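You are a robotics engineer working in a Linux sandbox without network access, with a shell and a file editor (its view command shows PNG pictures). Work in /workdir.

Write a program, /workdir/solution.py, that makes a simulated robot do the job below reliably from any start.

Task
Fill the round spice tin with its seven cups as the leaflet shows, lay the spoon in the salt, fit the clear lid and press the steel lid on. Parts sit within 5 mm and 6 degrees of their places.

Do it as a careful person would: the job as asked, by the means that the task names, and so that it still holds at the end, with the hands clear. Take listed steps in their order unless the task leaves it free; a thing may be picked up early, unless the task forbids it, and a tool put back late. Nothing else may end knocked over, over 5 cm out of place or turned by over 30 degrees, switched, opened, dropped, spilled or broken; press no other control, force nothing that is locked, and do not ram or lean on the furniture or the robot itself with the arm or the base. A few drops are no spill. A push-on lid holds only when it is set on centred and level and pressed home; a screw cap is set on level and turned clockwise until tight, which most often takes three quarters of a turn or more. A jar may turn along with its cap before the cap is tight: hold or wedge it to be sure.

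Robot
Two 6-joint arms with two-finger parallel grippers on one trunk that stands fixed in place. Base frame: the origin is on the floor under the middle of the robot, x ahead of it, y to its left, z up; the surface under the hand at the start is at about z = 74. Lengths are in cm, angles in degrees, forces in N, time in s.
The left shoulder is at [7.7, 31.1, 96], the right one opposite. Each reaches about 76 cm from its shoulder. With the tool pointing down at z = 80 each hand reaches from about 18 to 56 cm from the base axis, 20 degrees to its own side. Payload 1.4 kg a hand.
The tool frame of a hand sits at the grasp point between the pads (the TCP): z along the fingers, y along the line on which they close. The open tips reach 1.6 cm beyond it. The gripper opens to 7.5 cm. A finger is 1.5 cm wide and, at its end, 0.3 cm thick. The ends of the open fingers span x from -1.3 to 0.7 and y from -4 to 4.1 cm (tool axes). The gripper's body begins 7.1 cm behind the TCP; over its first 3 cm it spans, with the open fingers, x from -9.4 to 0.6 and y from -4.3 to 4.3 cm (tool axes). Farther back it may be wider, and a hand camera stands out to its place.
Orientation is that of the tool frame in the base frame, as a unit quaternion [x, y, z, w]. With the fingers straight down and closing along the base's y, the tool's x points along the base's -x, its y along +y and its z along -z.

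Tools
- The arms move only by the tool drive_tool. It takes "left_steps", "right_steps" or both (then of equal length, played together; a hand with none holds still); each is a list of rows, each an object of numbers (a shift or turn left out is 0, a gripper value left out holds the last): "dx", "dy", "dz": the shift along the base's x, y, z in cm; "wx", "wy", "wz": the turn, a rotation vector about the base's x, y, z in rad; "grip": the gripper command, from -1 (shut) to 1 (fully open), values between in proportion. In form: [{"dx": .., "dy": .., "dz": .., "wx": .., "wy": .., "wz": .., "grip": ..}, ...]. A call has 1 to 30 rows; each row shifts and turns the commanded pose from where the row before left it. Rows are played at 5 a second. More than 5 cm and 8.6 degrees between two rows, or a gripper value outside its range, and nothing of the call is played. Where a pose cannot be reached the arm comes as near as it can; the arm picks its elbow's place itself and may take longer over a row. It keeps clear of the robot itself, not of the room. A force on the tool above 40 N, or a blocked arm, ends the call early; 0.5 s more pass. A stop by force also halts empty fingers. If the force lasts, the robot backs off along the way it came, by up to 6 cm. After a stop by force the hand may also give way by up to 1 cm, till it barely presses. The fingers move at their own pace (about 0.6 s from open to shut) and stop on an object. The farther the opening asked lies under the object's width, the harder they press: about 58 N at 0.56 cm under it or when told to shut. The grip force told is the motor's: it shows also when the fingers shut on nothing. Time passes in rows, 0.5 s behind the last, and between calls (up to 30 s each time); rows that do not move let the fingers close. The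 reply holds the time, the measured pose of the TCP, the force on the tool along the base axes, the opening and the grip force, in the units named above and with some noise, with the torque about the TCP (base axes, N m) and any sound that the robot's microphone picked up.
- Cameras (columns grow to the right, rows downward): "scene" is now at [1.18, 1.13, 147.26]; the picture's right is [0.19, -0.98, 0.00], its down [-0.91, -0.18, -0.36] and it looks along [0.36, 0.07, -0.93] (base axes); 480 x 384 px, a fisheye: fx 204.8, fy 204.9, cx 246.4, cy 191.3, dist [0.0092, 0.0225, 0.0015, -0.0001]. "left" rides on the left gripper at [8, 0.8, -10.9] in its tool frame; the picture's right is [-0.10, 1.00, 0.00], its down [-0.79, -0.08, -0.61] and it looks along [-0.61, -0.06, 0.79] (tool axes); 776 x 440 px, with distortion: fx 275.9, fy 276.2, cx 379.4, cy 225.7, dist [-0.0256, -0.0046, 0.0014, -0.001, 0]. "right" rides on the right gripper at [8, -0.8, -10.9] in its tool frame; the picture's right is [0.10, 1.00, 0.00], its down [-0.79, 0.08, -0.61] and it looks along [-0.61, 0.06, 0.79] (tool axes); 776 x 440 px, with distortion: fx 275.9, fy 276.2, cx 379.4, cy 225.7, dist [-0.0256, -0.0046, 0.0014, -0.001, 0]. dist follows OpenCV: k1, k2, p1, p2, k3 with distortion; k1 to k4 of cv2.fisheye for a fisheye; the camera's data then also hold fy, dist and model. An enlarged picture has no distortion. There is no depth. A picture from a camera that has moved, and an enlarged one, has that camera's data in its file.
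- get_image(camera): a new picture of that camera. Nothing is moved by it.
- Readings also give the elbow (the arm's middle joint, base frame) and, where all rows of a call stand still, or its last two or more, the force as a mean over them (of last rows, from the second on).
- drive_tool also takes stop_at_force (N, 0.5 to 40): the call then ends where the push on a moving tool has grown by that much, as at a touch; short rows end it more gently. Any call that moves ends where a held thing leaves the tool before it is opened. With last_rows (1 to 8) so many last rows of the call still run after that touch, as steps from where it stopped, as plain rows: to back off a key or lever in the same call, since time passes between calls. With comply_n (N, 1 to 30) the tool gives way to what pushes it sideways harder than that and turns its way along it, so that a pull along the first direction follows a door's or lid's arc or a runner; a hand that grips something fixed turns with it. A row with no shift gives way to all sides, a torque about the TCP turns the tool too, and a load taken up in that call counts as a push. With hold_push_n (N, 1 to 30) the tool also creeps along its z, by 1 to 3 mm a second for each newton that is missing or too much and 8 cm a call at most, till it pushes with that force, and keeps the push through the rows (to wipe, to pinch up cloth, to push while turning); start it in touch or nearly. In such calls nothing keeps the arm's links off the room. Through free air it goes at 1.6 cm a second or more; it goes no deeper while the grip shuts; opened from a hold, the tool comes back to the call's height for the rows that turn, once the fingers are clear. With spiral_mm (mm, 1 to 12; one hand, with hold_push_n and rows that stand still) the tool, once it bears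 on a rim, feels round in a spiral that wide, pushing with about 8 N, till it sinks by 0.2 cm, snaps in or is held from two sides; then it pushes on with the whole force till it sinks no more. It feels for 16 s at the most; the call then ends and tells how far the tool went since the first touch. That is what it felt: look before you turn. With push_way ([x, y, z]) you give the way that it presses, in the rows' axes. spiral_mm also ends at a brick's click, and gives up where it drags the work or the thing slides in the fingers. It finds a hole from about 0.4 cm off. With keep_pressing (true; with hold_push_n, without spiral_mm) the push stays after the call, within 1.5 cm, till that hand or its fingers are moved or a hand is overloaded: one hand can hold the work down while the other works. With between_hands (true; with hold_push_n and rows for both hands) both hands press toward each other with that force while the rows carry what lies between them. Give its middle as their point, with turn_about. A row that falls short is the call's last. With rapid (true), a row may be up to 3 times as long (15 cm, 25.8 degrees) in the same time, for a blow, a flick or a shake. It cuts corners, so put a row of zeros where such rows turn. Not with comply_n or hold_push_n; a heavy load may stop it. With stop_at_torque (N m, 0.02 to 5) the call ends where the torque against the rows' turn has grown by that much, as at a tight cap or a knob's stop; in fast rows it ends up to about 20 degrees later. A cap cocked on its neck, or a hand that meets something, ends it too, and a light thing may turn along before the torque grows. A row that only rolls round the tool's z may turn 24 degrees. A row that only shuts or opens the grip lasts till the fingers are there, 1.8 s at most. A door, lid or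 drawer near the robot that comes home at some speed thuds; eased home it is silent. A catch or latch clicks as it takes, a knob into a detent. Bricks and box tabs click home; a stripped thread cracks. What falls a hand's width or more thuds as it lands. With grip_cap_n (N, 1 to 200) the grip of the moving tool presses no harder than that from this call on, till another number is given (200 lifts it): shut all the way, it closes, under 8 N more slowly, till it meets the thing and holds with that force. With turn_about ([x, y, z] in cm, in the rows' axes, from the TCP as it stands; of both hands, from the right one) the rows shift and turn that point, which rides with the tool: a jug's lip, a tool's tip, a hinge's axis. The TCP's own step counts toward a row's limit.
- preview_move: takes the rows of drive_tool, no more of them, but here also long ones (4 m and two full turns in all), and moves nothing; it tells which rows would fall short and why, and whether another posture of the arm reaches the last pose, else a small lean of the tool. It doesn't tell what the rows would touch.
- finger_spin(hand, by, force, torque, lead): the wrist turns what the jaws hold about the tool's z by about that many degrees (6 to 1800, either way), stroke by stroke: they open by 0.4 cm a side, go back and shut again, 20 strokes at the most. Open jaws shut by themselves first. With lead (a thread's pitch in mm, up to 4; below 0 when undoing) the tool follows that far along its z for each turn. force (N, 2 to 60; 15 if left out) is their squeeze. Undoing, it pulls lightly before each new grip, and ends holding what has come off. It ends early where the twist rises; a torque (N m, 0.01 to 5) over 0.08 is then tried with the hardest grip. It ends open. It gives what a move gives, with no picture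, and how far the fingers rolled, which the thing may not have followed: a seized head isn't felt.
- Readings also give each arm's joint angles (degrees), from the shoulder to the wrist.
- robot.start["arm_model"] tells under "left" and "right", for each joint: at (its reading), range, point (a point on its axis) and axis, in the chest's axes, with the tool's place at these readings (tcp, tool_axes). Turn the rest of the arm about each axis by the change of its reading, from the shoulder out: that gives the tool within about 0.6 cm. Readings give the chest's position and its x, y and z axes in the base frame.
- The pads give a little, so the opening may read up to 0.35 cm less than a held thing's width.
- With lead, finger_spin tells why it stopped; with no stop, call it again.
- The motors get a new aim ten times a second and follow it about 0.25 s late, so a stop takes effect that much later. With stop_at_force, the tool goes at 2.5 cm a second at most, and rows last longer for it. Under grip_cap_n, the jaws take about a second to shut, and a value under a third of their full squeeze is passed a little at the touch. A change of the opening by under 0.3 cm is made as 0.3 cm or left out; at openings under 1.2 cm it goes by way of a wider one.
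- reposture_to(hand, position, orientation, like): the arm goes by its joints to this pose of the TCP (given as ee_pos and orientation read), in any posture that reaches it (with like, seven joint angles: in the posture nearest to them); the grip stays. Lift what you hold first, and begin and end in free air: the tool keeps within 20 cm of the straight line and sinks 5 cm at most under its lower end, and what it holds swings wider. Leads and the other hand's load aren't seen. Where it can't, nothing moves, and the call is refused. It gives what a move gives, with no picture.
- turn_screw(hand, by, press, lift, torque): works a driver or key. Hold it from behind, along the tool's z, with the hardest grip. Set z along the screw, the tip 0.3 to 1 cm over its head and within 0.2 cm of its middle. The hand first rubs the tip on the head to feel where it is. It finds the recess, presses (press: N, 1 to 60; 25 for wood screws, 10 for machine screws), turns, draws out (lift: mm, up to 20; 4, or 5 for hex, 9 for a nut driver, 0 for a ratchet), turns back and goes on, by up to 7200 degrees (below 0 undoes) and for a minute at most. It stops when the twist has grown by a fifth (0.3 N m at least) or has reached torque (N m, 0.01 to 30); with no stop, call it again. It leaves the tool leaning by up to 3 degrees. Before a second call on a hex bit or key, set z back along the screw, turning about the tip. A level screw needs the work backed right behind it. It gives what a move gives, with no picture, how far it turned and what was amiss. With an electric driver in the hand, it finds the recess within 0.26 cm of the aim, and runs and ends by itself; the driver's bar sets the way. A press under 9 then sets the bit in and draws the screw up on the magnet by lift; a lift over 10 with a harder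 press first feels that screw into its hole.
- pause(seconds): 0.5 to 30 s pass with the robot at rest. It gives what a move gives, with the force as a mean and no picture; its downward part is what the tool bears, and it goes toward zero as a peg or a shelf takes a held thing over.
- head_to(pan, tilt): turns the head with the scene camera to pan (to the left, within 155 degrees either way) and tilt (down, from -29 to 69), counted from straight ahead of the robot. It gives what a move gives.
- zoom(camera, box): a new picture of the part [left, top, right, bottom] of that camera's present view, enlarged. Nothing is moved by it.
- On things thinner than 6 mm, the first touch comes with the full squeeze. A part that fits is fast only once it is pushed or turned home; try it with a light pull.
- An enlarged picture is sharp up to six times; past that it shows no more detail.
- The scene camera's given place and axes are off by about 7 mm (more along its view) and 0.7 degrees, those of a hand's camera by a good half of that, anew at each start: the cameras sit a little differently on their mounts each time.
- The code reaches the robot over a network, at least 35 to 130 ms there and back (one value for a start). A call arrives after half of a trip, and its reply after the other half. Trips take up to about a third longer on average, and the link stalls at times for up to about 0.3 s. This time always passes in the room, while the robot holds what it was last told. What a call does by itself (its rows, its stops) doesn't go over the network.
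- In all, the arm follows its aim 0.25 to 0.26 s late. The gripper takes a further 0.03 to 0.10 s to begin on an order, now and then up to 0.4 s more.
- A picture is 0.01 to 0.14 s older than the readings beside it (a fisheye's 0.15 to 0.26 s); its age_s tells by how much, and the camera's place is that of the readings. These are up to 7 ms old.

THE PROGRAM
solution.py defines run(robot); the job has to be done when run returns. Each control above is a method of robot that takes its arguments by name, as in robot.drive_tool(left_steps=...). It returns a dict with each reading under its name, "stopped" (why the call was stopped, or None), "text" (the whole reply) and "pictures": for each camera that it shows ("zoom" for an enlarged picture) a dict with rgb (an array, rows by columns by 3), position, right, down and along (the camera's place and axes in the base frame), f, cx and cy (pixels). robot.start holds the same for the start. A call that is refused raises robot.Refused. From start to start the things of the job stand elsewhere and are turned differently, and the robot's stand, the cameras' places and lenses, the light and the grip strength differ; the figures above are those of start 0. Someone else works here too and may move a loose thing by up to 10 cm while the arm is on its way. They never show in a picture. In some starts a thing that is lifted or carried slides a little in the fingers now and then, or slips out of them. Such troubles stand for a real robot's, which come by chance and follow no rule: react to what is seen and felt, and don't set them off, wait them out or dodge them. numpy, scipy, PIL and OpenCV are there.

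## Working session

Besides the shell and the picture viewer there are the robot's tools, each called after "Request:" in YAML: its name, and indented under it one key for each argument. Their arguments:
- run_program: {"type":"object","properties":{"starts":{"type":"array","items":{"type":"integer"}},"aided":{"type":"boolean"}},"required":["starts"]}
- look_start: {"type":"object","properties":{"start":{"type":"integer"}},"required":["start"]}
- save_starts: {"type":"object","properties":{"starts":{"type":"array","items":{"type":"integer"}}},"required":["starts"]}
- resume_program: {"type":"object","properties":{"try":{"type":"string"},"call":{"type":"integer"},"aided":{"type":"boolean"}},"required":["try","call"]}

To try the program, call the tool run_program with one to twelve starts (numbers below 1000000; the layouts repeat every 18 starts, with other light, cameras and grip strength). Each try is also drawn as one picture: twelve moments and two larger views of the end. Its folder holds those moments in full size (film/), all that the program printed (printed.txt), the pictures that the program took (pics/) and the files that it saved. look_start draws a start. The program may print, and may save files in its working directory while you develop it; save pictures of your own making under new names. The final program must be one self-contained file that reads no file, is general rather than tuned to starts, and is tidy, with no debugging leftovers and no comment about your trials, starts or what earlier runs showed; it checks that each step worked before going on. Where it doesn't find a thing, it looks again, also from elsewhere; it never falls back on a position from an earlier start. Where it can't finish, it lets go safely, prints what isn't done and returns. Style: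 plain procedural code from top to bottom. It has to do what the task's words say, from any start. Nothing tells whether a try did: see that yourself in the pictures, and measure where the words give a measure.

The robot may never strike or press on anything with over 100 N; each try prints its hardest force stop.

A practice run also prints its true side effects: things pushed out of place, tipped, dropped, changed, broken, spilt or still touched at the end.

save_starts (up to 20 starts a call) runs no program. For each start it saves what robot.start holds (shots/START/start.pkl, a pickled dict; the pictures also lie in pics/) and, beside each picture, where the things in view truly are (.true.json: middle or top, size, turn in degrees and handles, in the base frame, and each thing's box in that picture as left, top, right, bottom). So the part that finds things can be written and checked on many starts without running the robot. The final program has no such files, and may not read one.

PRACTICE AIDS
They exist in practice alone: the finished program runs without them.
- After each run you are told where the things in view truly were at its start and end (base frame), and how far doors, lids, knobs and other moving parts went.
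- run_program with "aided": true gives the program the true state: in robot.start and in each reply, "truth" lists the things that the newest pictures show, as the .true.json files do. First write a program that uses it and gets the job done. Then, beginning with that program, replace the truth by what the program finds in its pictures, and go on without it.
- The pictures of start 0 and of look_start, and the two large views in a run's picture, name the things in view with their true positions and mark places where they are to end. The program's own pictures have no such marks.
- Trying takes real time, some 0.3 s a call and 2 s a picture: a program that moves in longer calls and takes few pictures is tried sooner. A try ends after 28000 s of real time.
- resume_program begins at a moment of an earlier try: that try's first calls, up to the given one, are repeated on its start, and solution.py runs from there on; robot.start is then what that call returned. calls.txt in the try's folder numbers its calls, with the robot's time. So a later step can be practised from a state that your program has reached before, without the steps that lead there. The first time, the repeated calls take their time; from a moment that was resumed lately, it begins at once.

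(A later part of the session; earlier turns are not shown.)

```bash
cd /workdir && ls && wc -l src/*.py && cat x14.py && cat src/70_spoon.py
```

```text
build.py
chk.py
data.py
ed.py
f1.py
g2.py
g3.py
g4.py
g5.py
lg.sh
lib.py
lib0.py
log.txt
mont.py
off.py
old
oldlib.py
pics
pm.py
probe.py
runs
seq.py
shots
show.py
solution.py
src
start0
sv.sh
t1.py
t10.py
t11.py
t12.py
t13.py
t14.py
t15.py
t16.py
t17.py
t18.py
t18o.py
t19.py
t2.py
t20.py
t21.py
t22.py
t23.py
t24.py
t25.py
t3.py
t30.py
t31.py
t32.py
t33.py
t34.py
t35.py
t36.py
t37.py
t38.py
t39.py
t4.py
t40.py
t41.py
t42.py
t43.py
t44.py
t45.py
t46.py
t47.py
t48.py
t49.py
t5.py
t50.py
t51.py
t52.py
t53.py
t54.py
t55.py
t56.py
t57.py
t58.py
t59.py
t6.py
t60.py
t61.py
t62.py
t63.py
t64.py
t65.py
t7.py
t8.py
t9.py
tab.py
vis.py
x1.py
x10.py
x11.py
x12.py
x13.py
x14.py
x2.py
x3.py
x4.py
x5.py
x6.py
x7.py
x8.py
x9.py
  179 src/10_base.py
  197 src/20_vision.py
   87 src/22_things.py
  194 src/24_motion.py
  246 src/25_survey.py
  120 src/30_hand.py
  132 src/40_plan.py
  200 src/50_handle.py
  102 src/60_cups.py
  152 src/70_spoon.py
  135 src/80_lids.py
   55 src/90_run.py
 1799 total
def run(robot):
    w = new_world(robot)
    for k in range(4):
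        w["head"] = None
        survey(w, find_spoon_again)


# ---------------------------------------------------------------- the spoon

SPOON_MIDDLE = np.array([(HANDLE_END - BOWL_R) / 2, 0, 0])
# With the bowl behind the fingers a picture can't tell the spoon's distance, so its depth in them is kept.
BOWL_HIDDEN = {"slides": np.array([0.6, 0.15, 0.04, 0, 7, 0])}
BY_ENDS, BY_BOWL = {"slides": np.array([0.2, 0.6, 0.5, 20, 3, 9])}, {"slides": np.array([0.6, 0.5, 0.6, 10, 12, 9])}
SPOON_HOLDS = [new_hold("spoon", hand, 2 * HANDLE_HALF, pitch, np.array([0, 0, END_Z - depth]), yaw,
                        np.array([2.2, 0, 0]), odd=(0.5 - depth) * 1.2 + yaw / 2000) | sight
               for hand in HANDS for yaw, sight in ((0, {}), (180, BOWL_HIDDEN))
               for pitch in range(-10, 50, 5) for depth in (0.5, 0.3)]
END_HOLDS = [new_hold("spoon", hand, BOWL_R + HANDLE_END, pitch, np.array([x, 0, END_Z - 0.5]), yaw, SPOON_MIDDLE)
             | BY_ENDS for hand in HANDS for yaw in (-90, 90) for pitch in range(-50, 60, 5) for x in (-0.1, 0.3)]
BOWL_HOLDS = [new_hold("spoon", hand, 2 * BOWL_R, pitch, np.array([0, 0, END_Z - 0.6]), yaw, odd=0.35) | BY_BOWL
              for hand in HANDS for yaw in (-150, -30, 0, 30, 150, 180) for pitch in range(-40, 50, 10)]


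def spoon_place(w):
    """The station where the spoon lies in the middle of the salt."""
    place = w["cups"]["salt"]["centre"] - SALT_DEPTH * UP + SPOON_H * UP - spin(SPOON_BEARING) @ SPOON_MIDDLE
    return dict(new_station(place, spin(SPOON_BEARING), 0.7), place=place)


def come_to_rest(w, spoon):
    """The spoon, slid along the head camera's line of sight to where it rests on the table or the board.
    Away from the board's edge it lies flat."""
    eye, on_board = w["lens"]["scene"]["position"] - w["head_error"], beyond_board(w, outline_of(spoon)[:, 0]) < 0
    if tilt_of(spoon) < 16 and on_board.all() == on_board.any():
        spoon = dict(spoon, rot=spin(bearing(spoon["rot"][:, 0])))
    for z in np.arange(TABLE_Z, TABLE_Z + 4, 0.05):
        centre = eye + (spoon["centre"] - eye) * (z - eye[2]) / (spoon["centre"][2] - eye[2])
        points = outline_of(dict(spoon, centre=centre))[:, 0]
        if (points[:, 2] > TABLE_Z + BOARD_H * (beyond_board(w, points) < -0.3) - 0.1).all():
            break
    return dict(spoon, centre=centre)


def spoon_viewpoints(w, spoon):
    """Up to four (arm, position, turn) from which a hand's camera sees the spoon, each from another side.
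    Those that are close and look along the handle come first."""
    looks, offs = [hold for hold in SPOON_HOLDS[::2] if 14 < angle(hold["rot"][2], -UP) < 41], np.arange(-80, 81, 20)
    turns, chosen = [spin(bearing(spoon["rot"][:, 0]) + off) for off in offs], []
    for height in (5.5, 8, 11):
        station = new_station(spoon["centre"] + height * UP, turns, 6)
        rooms = rate(w, looks, station)["rooms"]
        scores = np.minimum(rooms, 0.3) - np.abs(offs) / 150 - [[abs(look["rot"][0, 2] + 0.5) / 2] for look in looks]
        for k, j in zip(*np.unravel_index(np.argsort(-scores, axis=None), scores.shape)):
            pos, rot = tool_pose(looks[k], station["centre"], turns[j])
            if rooms[k, j] > 0 and all(angle(rot[:, 1], other[:, 1]) > 35 for _, _, other in chosen):
                chosen.append((w[looks[k]["hand"]], pos, rot))
    return chosen[:4]


def study_spoon(w, spoon):
    """The spoon with its tilt, which only a hand's camera can tell; None if that doesn't find it."""
    yaw = bearing(spoon["rot"][:, 0])
    for arm, pos, rot in spoon_viewpoints(w, spoon):
        dbg("study", arm["hand"], wrap(yaw_of(rot) - yaw), angle(rot[:, 2], -UP))  #DBG
        park(w, w[arm["other"]])
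        if not travel(w, arm, pos, rot):
            park(w, arm)
            continue
        if len(arm["fingers"]) < 4:
            sight_fingers(w, arm)
        view = hand_view(w, arm, around(spoon, (3, 3, 2, 0, 0, 0)))
        bowls = [bowl for bowl in grey_patches(view, spoon["centre"], 8) if apart(bowl, spoon["centre"]) < 4]
        seen = fit_spoon(view, bowls[:2], (yaw - 12, yaw + 12), 1.8)
        if seen:
            spoon = come_to_rest(w, dict(seen, centre=spoon["centre"]))
            correct(arm, dict(seen, rot=spoon["rot"]), spoon)
            dbg("spoon", spoon["centre"] + spoon["rot"] @ (SPOON_MIDDLE - 0.45 * UP), "yaw", bearing(spoon["rot"][:, 0]), "pitch/roll", np.degrees(np.arcsin(spoon["rot"][2, :2])))  #DBG
            return spoon
    w["in vain"].append(spoon["centre"])
    return None


def move_spoon(w):
    """Take the spoon to the salt, or first lay it where another grip can take it there."""
    spoon, w["spoon"] = w["spoon"], None
    inside = in_tin(w, spoon["centre"])
    spoon = spoon if inside else study_spoon(w, spoon)
    if not spoon:
        return
    stops = free_stops(w, HANDLE_END, SPOON_H, 1.6)
    start = dict(new_station(spoon["centre"], spoon["rot"], 0.9 if inside else 1.8), by_touch=not inside)
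    awkward = bool(w["failed"]) or tilt_of(spoon) > 20 or rate(w, SPOON_HOLDS, start)["room"].max() < 0.15
    move = plan_move(w, SPOON_HOLDS + (END_HOLDS + BOWL_HOLDS) * int(awkward), start, spoon_place(w), stops)
    show_move(w, "little spice spoon", move)  #DBG
    if take(w, move, spoon, 15):
        deliver(w, move, stops, set_in_tin, ((4.8, 0.15), (2.4, 0.1)), -0.35 * heading(SPOON_BEARING))
    else:
        let_go(w, w[move["hold"]["hand"]], start)


def spoon_in_cup(plan, cup):
    """The spoon that best fits a cup's picture, lying in it or caught on the rim by either end.
    It must have room there, and its flat handle must show evenly bright, which a shadow doesn't."""
    flat, spoons = cup["centre"] + (SPOON_H - SALT_DEPTH) * UP, []
    handle = np.array([[[x, y, 0] for x in np.linspace(1.3, 3.1, 10) for y in (-0.2, 0, 0.2)]])
    for pitch, lift, out in ((0, 0, 0), (-0.5, 0.2, 0.5), (0.45, 1.5, -0.9)):
        for yaw in range(0, 360, 30):
            bowl, rot = flat + lift * UP - (SPOON_MIDDLE[0] - out) * heading(yaw), spin(yaw) @ turn([0, pitch, 0])
            spoon = fit_thing(plan, new_thing("spoon", bowl, rot), (0.6, 0.7, 0.1, 5, 6, 18))
            x, y, z = (outline_of(spoon)[:, 0] - cup["centre"]).T
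            uneven = sample(plan["tones"], project(plan, spoon["centre"] + handle @ spoon["rot"].T))[..., 0].std()
            if (np.hypot(x, y)[z < -0.5] < CUP_R - CUP_WALL).all():
                spoons.append(dict(spoon, cover=spoon["cover"] - uneven - abs(pitch) / 15))
    return max(spoons, default=None, key=lambda spoon: spoon["cover"])


def find_spoon_again(w, plan):
    """Find the spoon at its place; else in the salt cup or outside the tin, whichever shows more clearly."""
    if not find_cups(w, plan):
        return False
    place, salt = spoon_place(w), w["cups"]["salt"]
    old = fit_thing(plan, new_thing("spoon", place["place"], place["turns"][0]), (0.6, 0.6, 0.1, 0, 0, 14))  #DBG
    dbg("flat3x", old["cover"], old["centre"] - place["place"], bearing(old["rot"][:, 0]))  #DBG
    close = scene_view(w, around(w["tin"], (2, 2, 2, 0, 0, 0)))
    w["spoon"] = fit_thing(close, new_thing("spoon", place["place"], place["turns"][0]), (0.6, 0.6, 0.1, 0, 0, 14))
    dbg("flat?", w["spoon"]["cover"], w["spoon"]["centre"] - place["place"], bearing(w["spoon"]["rot"][:, 0]))  #DBG
    if w["spoon"]["cover"] < 0.6 or not lies_right(w["spoon"], salt):
        inside = spoon_in_cup(plan, salt)
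        dbg("in salt?", *([inside["cover"], inside["centre"] - place["place"], bearing(inside["rot"][:, 0]), tilt_of(inside)] if inside else []))  #DBG
        outside = w["spoon"]["cover"] - 0.15 * misses(w, w["spoon"]) if find_spoon(w, plan) else 0
        if inside and inside["cover"] > max(outside - 0.1, 0.52):
            w["spoon"] = inside
    return bool(w["spoon"])


def lies_right(spoon, under):
    """Whether the spoon lies level, turned as the leaflet shows, and centred on the thing under it."""
    middle = spoon["centre"] + spoon["rot"] @ SPOON_MIDDLE
    return (apart(middle, under["centre"]) < 0.4 and tilt_of(spoon) < 12
            and abs(wrap(bearing(spoon["rot"][:, 0]) - SPOON_BEARING)) < 5)


def lay_spoon(w):
    """Lay the spoon in the salt, looking after each move, and slide back any cup that this has pushed."""
    for moves_left in range(15, -1, -1):
        if not survey(w, find_spoon_again):
            break
        astray = first_astray(w)
        if not astray and lies_right(w["spoon"], w["tin"]):
            return True
        if not moves_left:
            break
        if astray and lies_right(w["spoon"], w["cups"]["salt"]):
            slide_cup(w, astray)
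        else:
            move_spoon(w)
    return False
```

Request:
resume_program:
  try: "074_start90145"
  call: 891

```text
start 90145: the program ran to its end; ended at 1196 s after 56 calls; force stops 0; side effects: none; picture: runs/077_start90145/film.png
truly, at the start (base frame, cm): round spice tin middle [49.1, -12.8, 77.4], turned -84.0 degrees; salt cup middle [34.3, 18.3, 76.5], turned -48.0 degrees; turmeric cup middle [47.7, 31.9, 76.5], turned 2.0 degrees; chilli cup middle [66.3, 16.6, 76.4], turned -93.0 degrees; fennel cup middle [59.0, 7.5, 76.8], turned -90.0 degrees; mustard cup middle [57.6, 28.3, 76.8], turned -30.0 degrees; coriander cup middle [50.7, 19.7, 76.8], turned 88.0 degrees; cumin cup middle [59.0, 16.5, 76.8], turned -90.0 degrees; little spice spoon middle [40.2, 5.7, 75.2], turned -105.0 degrees; clear inner lid middle [47.0, -58.9, 75.5], turned -140.0 degrees; spice tin lid middle [53.8, -33.9, 76.1], turned -179.0 degrees; square beech board middle [50.0, 16.5, 74.4], turned -90.0 degrees
truly, at the end (base frame, cm): round spice tin middle [49.1, -12.8, 77.4], turned -84.0 degrees; salt cup middle [49.1, -12.8, 76.3], turned -89.0 degrees; turmeric cup middle [54.9, -13.0, 76.3], turned -61.0 degrees; chilli cup middle [52.2, -8.0, 76.3], turned -105.0 degrees; fennel cup middle [46.5, -7.7, 76.3], turned -162.0 degrees; mustard cup middle [43.4, -12.7, 76.3], turned -80.0 degrees; coriander cup middle [46.2, -17.7, 76.3], turned 132.0 degrees; cumin cup middle [52.0, -17.7, 76.3], turned 163.0 degrees; little spice spoon middle [49.2, -12.9, 76.9], turned -84.0 degrees; clear inner lid middle [47.0, -58.9, 75.5], turned -140.0 degrees; spice tin lid middle [53.8, -33.9, 76.1], turned -179.0 degrees;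 grey drying mat middle [52.9, -44.2, 74.2], turned -92.0 degrees
```

```bash
cd /workdir && cat runs/077_start90145/log.txt | cut -c1-200; ls runs/077_start90145/pics | head -50
```

```text
1150.8 v0   gap 7.50 7.42 0.00 [0.8, 1.2, -1.2]
1153.7 v0   gap 7.50 7.47 0.20 [-0.1, 1.3, -0.4]
1153.7 v1   cups [0.15 0.11 0.06 0.11 0.06 0.06 0.17] [4 5 0 2 1 3 6] [0.68 0.82 0.96 0.98 1.   0.93 0.7 ] [0.   0.04 0.01]
1153.7 v1      standing 0.68 0.67 1 [ 0.   -0.03 -2.5 ]
1153.7 v1      standing 0.82 0.93 3 [-2.63  5.07 -2.5 ]
1153.7 v1      standing 0.96 0.96 0 [ 3.04  4.81 -2.5 ]
1153.7 v1      standing 0.98 0.91 2 [ 5.85 -0.21 -2.5 ]
1153.7 v1      standing 1.00 1.00 0 [ 2.86 -4.99 -2.5 ]
1153.7 v1      standing 0.93 0.93 1 [-2.98 -4.96 -2.5 ]
1153.7 v1      standing 0.70 1.00 13 [-5.77  0.06 -2.5 ]
1153.7 v1   flat3x 0.75 [-0.03 -0.15  0.02] -84.73
1153.7 v2   flat? 0.75 [-0.08 -0.14  0.03] -84.75
1153.7 v2   in salt? 0.72321343 [-0.06 -0.07  0.01] -87.61 7.89
1153.7 v3   cups [0.14 0.11 0.06 0.12 0.06 0.07 0.2 ] [4 5 0 2 1 3 6] [0.67 0.81 0.95 0.97 1.   0.95 0.75] [0.   0.05 0.01]
1153.7 v3      standing 0.67 0.68 0 [ 0.01 -0.02 -2.5 ]
1153.7 v3      standing 0.81 0.94 3 [-2.63  5.08 -2.5 ]
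1153.7 v3      standing 0.95 0.96 1 [ 3.03  4.82 -2.5 ]
1153.7 v3      standing 0.97 0.90 2 [ 5.84 -0.2  -2.5 ]
1153.7 v3      standing 1.00 1.00 0 [ 2.86 -4.98 -2.5 ]
1153.7 v3      standing 0.95 0.94 1 [-3.   -4.95 -2.5 ]
1153.7 v3      standing 0.75 1.00 2 [-5.77  0.06 -2.5 ]
1153.7 v3   flat3x 0.74 [-0.01 -0.16 -0.01] -84.53
1153.7 v4   flat? 0.75 [-0.05 -0.13 -0.  ] -84.96
1153.7 v4   in salt? 0.6992774 [-0.07 -0.08  0.02] -87.97 8.78
1153.7 v5   cups [0.15 0.11 0.05 0.11 0.05 0.07 0.18] [4 5 0 2 1 3 6] [0.68 0.81 0.95 0.97 1.   0.93 0.69] [0.   0.06 0.  ]
1153.7 v5      standing 0.68 0.67 1 [ 0.01 -0.03 -2.5 ]
1153.7 v5      standing 0.81 0.93 2 [-2.62  5.07 -2.5 ]
1153.7 v5      standing 0.95 0.96 0 [ 3.04  4.82 -2.5 ]
1153.7 v5      standing 0.97 0.91 2 [ 5.84 -0.2  -2.5 ]
1153.7 v5      standing 1.00 1.00 1 [ 2.87 -4.99 -2.5 ]
1153.7 v5      standing 0.93 0.93 1 [-3.   -4.95 -2.5 ]
1153.7 v5      standing 0.69 1.00 13 [-5.76  0.06 -2.5 ]
1153.7 v5   flat3x 0.75 [-0.02 -0.14 -0.  ] -84.60
1153.7 v6   flat? 0.76 [-0.06 -0.13  0.03] -85.13
1153.7 v7   cups [0.14 0.11 0.06 0.14 0.06 0.06 0.17] [4 5 0 2 1 3 6] [0.68 0.8  0.96 0.97 1.   0.95 0.71] [0.   0.05 0.01]
1153.7 v7      standing 0.68 0.68 0 [ 0.02 -0.02 -2.5 ]
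1153.7 v7      standing 0.80 0.93 3 [-2.62  5.08 -2.5 ]
1153.7 v7      standing 0.96 0.96 0 [ 3.05  4.82 -2.5 ]
1153.7 v7      standing 0.97 0.91 2 [ 5.84 -0.2  -2.5 ]
1153.7 v7      standing 1.00 1.00 1 [ 2.86 -4.99 -2.5 ]
1153.7 v7      standing 0.95 0.94 1 [-2.99 -4.96 -2.5 ]
1153.7 v7      standing 0.71 1.00 14 [-5.76  0.05 -2.5 ]
1153.7 v7   flat3x 0.74 [ 0.   -0.17 -0.02] -84.98
1153.7 v8   flat? 0.75 [-0.03 -0.15 -0.03] -85.13
1153.7 v8   END mem 322 cpu 32.76
1000_zoom.json
1000_zoom.png
1001_zoom.json
1001_zoom.png
1002_zoom.json
1002_zoom.png
1003_zoom.json
1003_zoom.png
948_scene.json
948_scene.png
949_left.json
949_left.png
950_right.json
950_right.png
958_scene.json
958_scene.png
959_zoom.json
959_zoom.png
960_zoom.json
960_zoom.png
961_zoom.json
961_zoom.png
962_zoom.json
962_zoom.png
963_zoom.json
963_zoom.png
964_zoom.json
964_zoom.png
965_zoom.json
965_zoom.png
966_zoom.json
966_zoom.png
967_zoom.json
967_zoom.png
970_scene.json
970_scene.png
971_zoom.json
971_zoom.png
972_zoom.json
972_zoom.png
973_zoom.json
973_zoom.png
974_zoom.json
974_zoom.png
975_zoom.json
975_zoom.png
976_zoom.json
976_zoom.png
977_zoom.json
977_zoom.png
```

```bash
cd /workdir && cat src/10_base.py src/20_vision.py src/22_things.py
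```

```text
"""Fill the round spice tin as its leaflet shows, lay the spoon in the salt and put both lids on.

The head camera finds the things. Every grip and every setting down is then steered by the hand's
own camera, which measures the round rims against the fingertips. Lengths are in cm.
"""
import cv2
import numpy as np
from scipy.optimize import linear_sum_assignment
from scipy.spatial.transform import Rotation

UP, ZERO = np.array([0.0, 0.0, 1.0]), np.zeros(3)
HANDS = ("left", "right")
TABLE_Z = 74.0
SURVEY_X, SURVEY_Y = (12, 84), (-88, 56)

# The parts.
CUP_R, CUP_H, CUP_WALL = 2.7, 4.0, 0.14
TIN_R, TIN_H, TIN_WALL, TIN_FLOOR = 8.86, 6.8, 0.11, 0.3
BOARD_HALF, BOARD_H = 14.0, 0.8
BOWL_R, HANDLE_END, HANDLE_HALF, SPOON_H = 1.05, 3.35, 0.4, 0.9
SALT_DEPTH = 1.85

# A lid's top above its lower edge, its knob above that top, and the top above the tin's rim once it is on.
LIDS = {"clear lid": {"top": 0.4, "knob": 1.7, "home": -2.1}, "steel lid": {"top": 1.35, "knob": 1.75, "home": 0.45}}
KNOB_WIDTH, SKIRT_OVERLAP = 2.0, 0.9

# Colours, as tones() gives them in a light in which the table shows as TABLE_RGB. Wood is less blue than WOOD.
SPICE_TONES = {"salt": (4.91, -0.05, -0.02), "fennel": (4.14, -0.52, -0.49), "chilli": (3.69, -1.28, 0.54),
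               "turmeric": (4.12, -1.78, -0.67), "cumin": (3.72, -0.62, -0.04),
               "coriander": (4.34, -0.54, -0.15), "mustard": (3.34, -0.09, 0.03)}
TABLE_RGB, WOOD = np.float32([99, 78, 56]), -0.33

# The leaflet: the salt first, in the middle; then the ring, by bearing from straight ahead.
RING_R = 5.73
RING = {"fennel": 120, "chilli": 60, "turmeric": 0, "cumin": 300, "coriander": 240, "mustard": 180}
CUPS = ("salt",) + tuple(RING)
SPOON_BEARING = -90

# A finger, in tool axes: its straight edge, its end, and how it widens and thickens from there.
EDGE_X, END_Z, END_WIDTH, END_THICK, WIDENS, THICKENS = 0.7, 1.6, 1.07, 0.3, 0.89, 0.17
OPEN, SPREAD = 7.5, 3.95

# Moving and looking. SLACK: how far each joint, in degrees, trails its command by friction.
HIGH = 89.0
TRUNK_X, TRUNK_H = 15.0, 12.0
SLACK = np.array([0.17, 0.35, 0.1, 0.12, 0.17, 0.2])
STILL = {"dx": 0.0}
HEAD_POSES = ((-3, 56), (12, 50), (-18, 62))


# ---------------------------------------------------------------- geometry

def unit(v):
    v = np.asarray(v, float)
    return v / np.maximum(np.linalg.norm(v, axis=-1, keepdims=True), 1e-12)


def dot(a, b):
    return (a * b).sum(-1)


def size(v):
    return float(np.linalg.norm(v))


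def turn(vector):
    return Rotation.from_rotvec(vector).as_matrix()


def turn_vector(rot):
    return Rotation.from_matrix(rot).as_rotvec()


def angle(a, b):
    return float(np.degrees(np.arccos(np.clip(unit(a) @ unit(b), -1, 1))))


def swing(a, b):
    """The least turn that takes direction a to direction b."""
    return turn(unit(np.cross(a, b)) * np.radians(angle(a, b)))


def heading(degrees):
    a = np.radians(degrees)
    return np.stack([np.cos(a), np.sin(a), 0 * a], -1)


def spin(degrees):
    return turn(np.radians(degrees) * UP)


def bearing(v):
    return float(np.degrees(np.arctan2(v[1], v[0])))


def wrap(degrees):
    return (degrees + 180) % 360 - 180


def level(v):
    return np.asarray(v) * [1, 1, 0]


def basis(normal):
    u = unit(np.cross([0.0, 1.0, 0.0], normal))
    return u, np.cross(normal, u)


def circle(centre, normal, radius, count):
    a = np.arange(count)[:, None] * 2 * np.pi / count
    u, v = basis(normal)
    return centre[..., None, :] + radius * (np.cos(a) * u[..., None, :] + np.sin(a) * v[..., None, :])


def tool_turn(yaw, pitch):
    """The tool pointing down with its camera behind, then pitched ahead and turned to this heading."""
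    ahead, c, s = heading(yaw), np.cos(np.radians(pitch)), np.sin(np.radians(pitch))
    return np.stack([-c * ahead - s * UP, np.cross(UP, ahead), s * ahead - c * UP], -1)


def climb(score, limits):
    """The best point within +-limits, by a random search that narrows."""
    rng = np.random.default_rng(0)
    x = rng.uniform(-1, 1, (12000, len(limits))) * limits
    x = x[np.argsort(-score(x))[:24]]
    for spread in np.geomspace(0.15, 0.007, 14):
        y = x[:, None] + rng.normal(size=(len(x), 30, len(limits))) * limits * spread
        y[:, 0] = x
        s = score(y.reshape(-1, len(limits))).reshape(len(x), -1)
        x = y[np.arange(len(x)), s.argmax(1)]
    return x[s.max(1).argmax()]


# ---------------------------------------------------------------- the arms

def read_arm(model, chest):
    """An arm's six moving joints and the lengths of its links."""
    used = [0, 1, 3, 4, 5, 6]
    arm = {key: np.array(model[key], float)[used] for key in ("at", "range", "point", "axis")}
    arm.update(point=arm["point"] + chest, axis=unit(arm["axis"]), home=np.array(model["tcp"]) + chest,
               home_rot=Rotation.from_matrix(np.array(model["tool_axes"]).T).as_matrix())
    tcp, rot, points = forward(arm, [0, 0, 90, 0, 90, 0])
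    wrist = np.array([points[4][0], points[4][1], points[5][2]])
    fore = points[3] - points[2]
    arm.update(shoulder=np.array([*points[0][:2], points[1][2]]), stand_off=points[1][0] - points[0][0],
               upper=size(points[2] - points[1]), fore=size(fore), crank=np.arctan2(fore[2], fore[0]),
               link=wrist[0] - points[3][0], wrist=rot.T @ (wrist - tcp), sense=np.sign(arm["axis"][0][2]))
    return arm


def forward(arm, angles):
    """The tool's position and turn at these joint angles, and a point on each joint's axis."""
    rot, shift, points = np.eye(3), np.zeros(3), []
    for point, axis, at, q in zip(arm["point"], arm["axis"], arm["at"], angles):
        points.append(rot @ point + shift)
        step = turn(rot @ axis * np.radians(q - at))
        rot, shift = step @ rot, step @ (shift - points[-1]) + points[-1]
    return rot @ arm["home"] + shift, rot @ arm["home_rot"], points


def inverse(arm, pos, rot):
    """Joint angles for poses, and the room left to the nearest limit (below 0: out of reach)."""
    wrist = pos + rot @ arm["wrist"] - arm["shoulder"]
    out, z = unit(level(wrist)), rot[..., 2]
    dip = np.arctan2(-z[..., 2], dot(z, out))
    x = dot(wrist, out) - arm["stand_off"] - arm["link"] * np.cos(dip)
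    h = wrist[..., 2] + arm["link"] * np.sin(dip)
    a, b, span = arm["upper"], arm["fore"], np.hypot(x, h)
    bend = np.arccos(np.clip((span ** 2 - a * a - b * b) / (2 * a * b), -1, 1))
    lean = np.arctan2(x, h) - np.arctan2(b * np.sin(bend), a + b * np.cos(bend))
    elbow = bend + arm["crank"]
    under = -np.sin(dip)[..., None] * out - np.cos(dip)[..., None] * UP
    q = np.stack([arm["sense"] * np.arctan2(out[..., 1], out[..., 0]), lean, elbow,
                  dip - lean - elbow + np.pi / 2,
                  np.pi / 2 - arm["sense"] * np.arcsin(np.clip(dot(z, np.cross(UP, out)), -1, 1)),
                  arm["sense"] * np.arctan2(-dot(rot[..., 1], under), dot(rot[..., 0], under))], -1)
    q = np.degrees(q)
    room = np.minimum(q - arm["range"][:, 0], arm["range"][:, 1] - q).min(-1)
    return q, np.minimum(room, 6 * (a + b - span))


# ---------------------------------------------------------------- pictures

def camera_axes(picture):
    return Rotation.from_matrix([picture[key] for key in ("right", "down", "along")]).as_matrix()


def tones(rgb):
    """Brightness and two colour differences, on a log scale so that the light matters little."""
    mix = np.float32([[0.33, -1, 0.6], [0.34, 0, -1.2], [0.33, 1, 0.6]])
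    return cv2.GaussianBlur(np.log(rgb.astype(np.float32) + 14) @ mix, (0, 0), 0.7)


def new_view(picture, eye, axes):
    return {"rgb": picture["rgb"], "tones": tones(picture["rgb"]), "edges": None,
            "eye": eye, "axes": axes, "f": picture["f"], "middle": np.array([picture["cx"], picture["cy"]])}


def project(view, points):
    p = (points - view["eye"]) @ view["axes"].T
    return view["middle"] + view["f"] * p[..., :2] / np.maximum(p[..., 2:], 1e-3)


def in_view(view, px, margin=0):
    return ((px >= margin) & (px <= np.array(view["rgb"].shape[1::-1]) - 1 - margin)).all(-1)


def sample(image, px):
    px = np.clip(px, -1e4, 1e4).astype(np.float32)
    return cv2.remap(image, px[..., 0], px[..., 1], cv2.INTER_LINEAR, borderMode=cv2.BORDER_REPLICATE)


def zoom_on(w, camera, eye, axes, points):
    """An enlarged picture that holds these points, for a camera at this pose."""
    lens = w["lens"][camera]
    p = (points - eye) @ axes.T
    off = np.maximum(np.linalg.norm(p[:, :2], axis=1), 1e-6)
    theta = np.arctan2(off, p[:, 2])
    spread = theta * (1 + 0.02 * theta ** 2) if camera == "scene" else np.tan(np.minimum(theta, 1.3))
    px = [lens["cx"], lens["cy"]] + lens["f"] * p[:, :2] * (spread / off)[:, None]
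    whole = np.array(lens["rgb"].shape[1::-1], float)
    px = np.clip(px, 0, whole)
    half = np.clip((px.max(0) - px.min(0)) / 2, 24, whole / 2)
    half = np.clip(half, half.max() / 1.75, whole / 2)
    middle = np.clip((px.max(0) + px.min(0)) / 2, half, whole - half)
    box = [int(v) for v in np.r_[np.ceil(middle - half), np.floor(middle + half)]]
    return listen(w, w["robot"].zoom(camera=camera, box=box))["pictures"]["zoom"]


def cropped(view, points):
    """The part of a view that holds these points."""
    px = np.clip(project(view, points), 0, view["rgb"].shape[1::-1])
    left, top = np.minimum(px.min(0), np.array(view["rgb"].shape[1::-1]) - 16).astype(int)
    right, bottom = np.maximum(px.max(0), [left + 16, top + 16]).astype(int)
    view.setdefault("marks", [])  #DBG
    part = dict(view, middle=view["middle"] - [left, top], edges=None)
    part.update({key: view[key][top:bottom, left:right] for key in ("rgb", "tones")})
    return part


def tone_at(view, points):
    return np.median(sample(view["tones"], project(view, points)[None])[0], 0)


def edge_maps(view):
    """At half size and for 8 directions across: how clearly a sharp edge passes each pixel."""
    if view["edges"] is None:
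        sharp = view["tones"] - cv2.GaussianBlur(view["tones"], (0, 0), 2.5)
        gx, gy = cv2.Sobel(sharp, -1, 1, 0) / 4, cv2.Sobel(sharp, -1, 0, 1) / 4
        xx, xy, yy = (cv2.pyrDown((a * b) @ np.ones(3, np.float32)) for a, b in ((gx, gx), (gx, gy), (gy, gy)))
        grain = 0.02 + 2 * cv2.blur(np.sqrt(np.maximum((xx + yy) / 2 - np.hypot((xx - yy) / 2, xy), 0)), (7, 7))
        edges, (v, u) = [], np.mgrid[-3:4, -3:4]
        for c, s, _ in heading(np.arange(8) * 22.5):
            stroke = np.exp(-(c * u + s * v) ** 2 - (c * v - s * u) ** 2 / 12)
            across = float(2 * (c * c - s * s)) * (xx - yy) + float(8 * c * s) * xy - xx - yy
            edges.append(np.sqrt(np.maximum(cv2.filter2D(across, -1, stroke / stroke.sum()), 0)))
        edges = np.array(edges)
        view["edges"] = np.float32(edges / (edges + grain))
    return view["edges"]


def way_of(across):
    return np.round(np.arctan2(across[:, 1], across[:, 0]) * 8 / np.pi).astype(int) % 8


def widened(maps, pixels):
    box = (int(pixels) | 1,) * 2
    return np.array([cv2.blur(cv2.dilate(m, np.ones(box, np.uint8)), box) for m in maps])


def edge_profiles(view, px, across, offsets):
    """How clearly an edge passes at these offsets from each point."""
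    spots, along = px[:, None] + offsets[:, None] * across[:, None], across[:, None, ::-1] * [1, -1]
    tone = sum(sample(view["tones"], spots + k * along) for k in range(-3, 4, 2)) / 4
    step = np.roll(tone, -3, 1) - np.roll(tone, 3, 1)
    step[:, :3] = step[:, -3:] = 0
    step = np.maximum(np.linalg.norm(step, axis=-1) - np.linalg.norm(np.median(step, 1, keepdims=True), axis=-1), 0)
    peak = cv2.dilate(step, np.ones((1, 11), np.uint8)) + 1e-6
    return (step / peak) ** 3 * peak ** 2 / (peak ** 2 + 0.05 ** 2) * in_view(view, spots, 3)


# ---------------------------------------------------------------- fitting outlines to pictures
# An outline is an array of points by 3 by 3: each point, the line's direction there, and half the
# width of the line, if it is a band with two edges such as the top of a thin wall.

def ring(centre, normal, radius, band=0.0, count=72):
    out = circle(np.zeros(3), normal, 1, count)
    return np.stack([centre + radius * out, np.cross(normal, out), band / 2 * out], 1)


def line(a, b, count):
    return np.array([[a + (b - a) * (k + 0.5) / count, unit(b - a), np.zeros(3)] for k in range(count)])


def moved(outline, rot, shift):
    result = outline @ rot.T
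    result[:, 0] += shift
    return result


def edges_of(view, outline):
    """The outline's edges that are in view: (their points, offsets in pixels, directions across)."""
    outline = outline[in_view(view, project(view, outline[:, 0]), 4)]
    points = outline[:, 0]
    px = project(view, points)
    across = unit(project(view, points + 0.01 * outline[:, 1]) - px)[:, ::-1] * [1, -1]
    half = np.abs(dot(project(view, points + outline[:, 2]) - px, across))
    band = outline[:, 2].any(1)
    half = (np.maximum(half, 1.1) * band)[:, None] * across
    return np.r_[points, points[band]], np.r_[half, -half[band]], np.r_[across, across[band]]


def fit_outline(view, outline, limits):
    """The turn and the shift that lay an outline on the picture's edges, and the share of it that the
    picture then bears out. limits: 3 in cm and 3 in degrees, along and about the outline's axes."""
    rng, limits = np.random.default_rng(0), np.r_[limits[:3], np.radians(limits[3:])] + 1e-6
    points, beside, across = edges_of(view, outline)
    if len(points) < 16:
        return np.eye(3), np.zeros(3), 0.0

    def pixels(x, points):
        x = x * limits
        return project(view, x[:, None, :3] + points @ turn(x[:, 3:]).transpose(0, 2, 1))

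    def slopes(x):
        return dot(pixels(x + 1e-3 * np.eye(6), points) - pixels(x[None], points), across) / 1e-3

    def improve(x, score, spread, rounds):
        """Random steps, each of which moves the outline by about so many pixels."""
        for _ in range(rounds):
            y = x[:, None] + rng.normal(size=(len(x), 32, 6)) / np.hypot(gains / spread, 4) @ modes
            y[:, 0] = x
            s = (score(y.reshape(-1, 6)).reshape(len(x), -1) - 0.01 * dot(y, y) - (np.abs(y) > 1.3).any(-1))
            x = y[np.arange(len(x)), s.argmax(1)]
        return x[np.argsort(-s.max(1))], s.max()

    def rough(x):
        px = np.clip((pixels(x, points[few]) + beside[few]) / 2 + 0.5, 0, np.array(maps.shape[:0:-1]) - 1).astype(int)
        return maps[way, px[..., 1], px[..., 0]].mean(1)

    _, gains, modes = np.linalg.svd(slopes(np.zeros(6)).T / np.sqrt(len(points)), full_matrices=False)
    few = np.unique(np.linspace(0, len(points) - 1, 91).astype(int))
    way, slack = way_of(across[few]), 2.0
    while np.prod(np.maximum(gains / slack, 1)) > 400:
        slack *= 1.6
    x, maps = rng.uniform(-1, 1, (6000, 6)), widened(edge_maps(view), slack)
    x[0] = 0
    x = x[np.argsort(0.01 * dot(x, x) - rough(x))[:64]]
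    while slack > 1.9:
        maps = widened(edge_maps(view), slack)
        x = improve(x, rough, slack / 3, 3)[0][:max(len(x) * 2 // 3, 12)]
        slack /= 1.6

    def polish(x0, spreads):
        points, beside, across = edges
        profiles = edge_profiles(view, pixels(x0[None], points)[0] + beside, across, np.arange(-40, 41) / 4)
        slope, x = slopes(x0), np.tile(x0, (6, 1))
        for spread in spreads:
            smooth = cv2.GaussianBlur(profiles, (21, 1), 0.5 + 2 * spread)
            x, best = improve(x, lambda y: smooth[np.arange(len(points)), np.clip(
                40.5 + 4 * (y - x0) @ slope, 0, 80).astype(int)].mean(1), spread, 3)
        return best, x[0], profiles[np.arange(len(points)), np.clip(40.5 + 4 * (x[0] - x0) @ slope, 0, 80).astype(int)]

    def renew(x):
        rot, shift = turn(x[3:] * limits[3:]), x[:3] * limits[:3]
        points, beside, across = edges_of(view, moved(outline, rot, shift))
        return (points - shift) @ rot, beside, across

    expected, edges = len(points), renew(x[0])
    points, beside, across = edges
    if len(points) < max(16, 0.6 * expected):
        return np.eye(3), np.zeros(3), 0.0
    x = max((polish(start, (1.5, 0.8, 0.4)) for start in x[:6]), key=lambda result: result[0])[1]
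    _, x, clear = polish(x, (0.5, 0.25, 0.12, 0.06))
    view.setdefault("marks", []).append((pixels(x[None], points)[0] + beside - view["middle"], clear > 0.25))  #DBG
    return turn(x[3:] * limits[3:]), x[:3] * limits[:3], float(np.minimum(2 * clear, 1).mean())


# ---------------------------------------------------------------- things
# A thing is a dict with its "outline", its "centre" (the middle of its top) and its turn "rot".

def polygon(corners, spacing):
    corners = np.array(corners, float)
    return np.concatenate([line(a, b, int(size(b - a) / spacing) + 1) for a, b in zip(corners, corners[1:])])


def new_kind(outline, least, least_held=0, slides=None, turns=(1, 1, 0), seen_from=None):
    """least, least_held: the share of the outline that a picture must bear out. slides: how far the
    thing may move in the fingers, along and about its axes. turns: how well a turn about each axis
    shows. seen_from: gives the outline for a camera's place, where it depends on that."""
    return {"outline": outline, "least": least, "least_held": least_held, "slides": np.array(slides),
            "turns": np.array(turns), "seen_from": seen_from, "pivot": ZERO}


HANDLE = polygon([[BOWL_R, -HANDLE_HALF, 0], [HANDLE_END, -HANDLE_HALF, 0],
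                  [HANDLE_END, HANDLE_HALF, 0], [BOWL_R, HANDLE_HALF, 0]], 0.1)
FOOT = polygon([[HANDLE_END, y * HANDLE_HALF, z * SPOON_H] for y, z in ((-1, 0), (-1, -1), (1, -1), (1, 0))], 0.12)
BOWL = np.concatenate([ring(z * UP, UP, r, 0, 40) for r, z in ((BOWL_R + 0.01, 0), (0.91, -0.62), (0.56, -SPOON_H))])
DISC, BEVEL, SKIRT = ring(ZERO, UP, 8.74, 0, 130), ring(-0.33 * UP, UP, 9.06, 0, 130), ring(-1.33 * UP, UP, 9.06, 0, 70)


def spoon_from(eye):
    """The spoon's top and, from near by, as much of the bowl's silhouette and the foot as its handle lets show."""
    if size(eye) > 40:
        return np.r_[ring(ZERO, UP, BOWL_R - 0.04, 0.1, 28), HANDLE]
    bowl = BOWL[:, 0]
    flat = (bowl - eye) @ np.transpose(basis(unit(eye))) / ((eye - bowl) @ unit(eye))[:, None]
    hull = bowl[cv2.convexHull(np.float32(flat), returnPoints=False)[:, 0]]
    below = np.r_[polygon(np.r_[hull, hull[:1]], 0.15), FOOT]
    x, y, z = below[:, 0].T
    share = z / np.minimum(z - eye[2], -0.1)
    x, y = x + share * (eye[0] - x), y + share * (eye[1] - y)
    covered = (z > -0.05) | (x > 0) & (x < HANDLE_END) & (np.abs(y) < HANDLE_HALF + 0.05)
    return np.r_[ring(ZERO, UP, BOWL_R - 0.04, 0.1, 64), HANDLE, below[~covered]]


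def steel_lid_from(eye):
    """The lid's top, and its bevel and skirt where they face the camera."""
    return np.concatenate([DISC] + [edge[dot(unit(level(edge[:, 0])) + slope * UP, eye - edge[:, 0]) >= 0]
                                    for edge, slope in ((BEVEL, 0.6), (SKIRT, -0.2))])


KINDS = {
    "cup": new_kind(ring(ZERO, UP, CUP_R - CUP_WALL / 2, CUP_WALL, 60), 0.55, 0.7, (0.8, 0.2, 0.8, 5, 14, 0)),
    "tin": new_kind(ring(ZERO, UP, TIN_R - TIN_WALL / 2, TIN_WALL, 150), 0.33),
    "clear lid": new_kind(ring(ZERO, UP, 8.22, 0.46, 120), 0.5, 0.5, (0.8, 0.4, 0.8, 5, 10, 0)),
    "steel lid": new_kind(np.r_[DISC, BEVEL, SKIRT], 0.5, 0.5, (0.8, 0.4, 0.8, 5, 10, 0), seen_from=steel_lid_from),
    "board": new_kind(polygon(BOARD_HALF * np.sqrt(2) * heading(np.arange(45, 406, 90)), 1.4), 0.3),
    "spoon": new_kind(np.r_[BOWL, HANDLE, FOOT], 0.42, 0.5, (0.9, 0.2, 0.6, 10, 12, 0), (0.4, 0.4, 1), spoon_from)}


def new_thing(kind, centre, rot=np.eye(3)):
    return dict(KINDS[kind], centre=np.array(centre, float), rot=rot)


def outline_of(thing):
    return moved(thing["outline"], thing["rot"], thing["centre"])


def tilt_of(thing):
    return angle(thing["rot"][:, 2], UP)


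def around(thing, limits):
    """Points that a picture must hold to show a thing anywhere within these limits."""
    points = thing["outline"][::3, 0]
    reach = np.add(limits[:3], 0.4 + np.abs(points).max() * np.radians(limits[5]))
    corners = reach * [[x, y, z] for x in (-1, 1) for y in (-1, 1) for z in (-0.7, 0.7)]
    return thing["centre"] + (points[:, None] + corners).reshape(-1, 3) @ thing["rot"].T


def fit_thing(view, thing, limits, hidden=None):
    """The thing as the picture shows it, within limits along its own axes and about its pivot.
    hidden tells which points to leave out."""
    view, pivot = cropped(view, around(thing, limits)), thing["pivot"]
    eye = (view["eye"] - thing["centre"]) @ thing["rot"]
    outline = thing["seen_from"](eye) if thing["seen_from"] else thing["outline"]
    if hidden:
        outline = outline[~hidden(thing["centre"] + outline[:, 0] @ thing["rot"].T)]
    view.update(eye=eye - pivot, axes=view["axes"] @ thing["rot"])
    rot, shift, cover = fit_outline(view, moved(outline, np.eye(3), -pivot), limits)
    return dict(thing, centre=thing["centre"] + thing["rot"] @ (pivot + shift - rot @ pivot), rot=thing["rot"] @ rot,
                cover=cover)
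```

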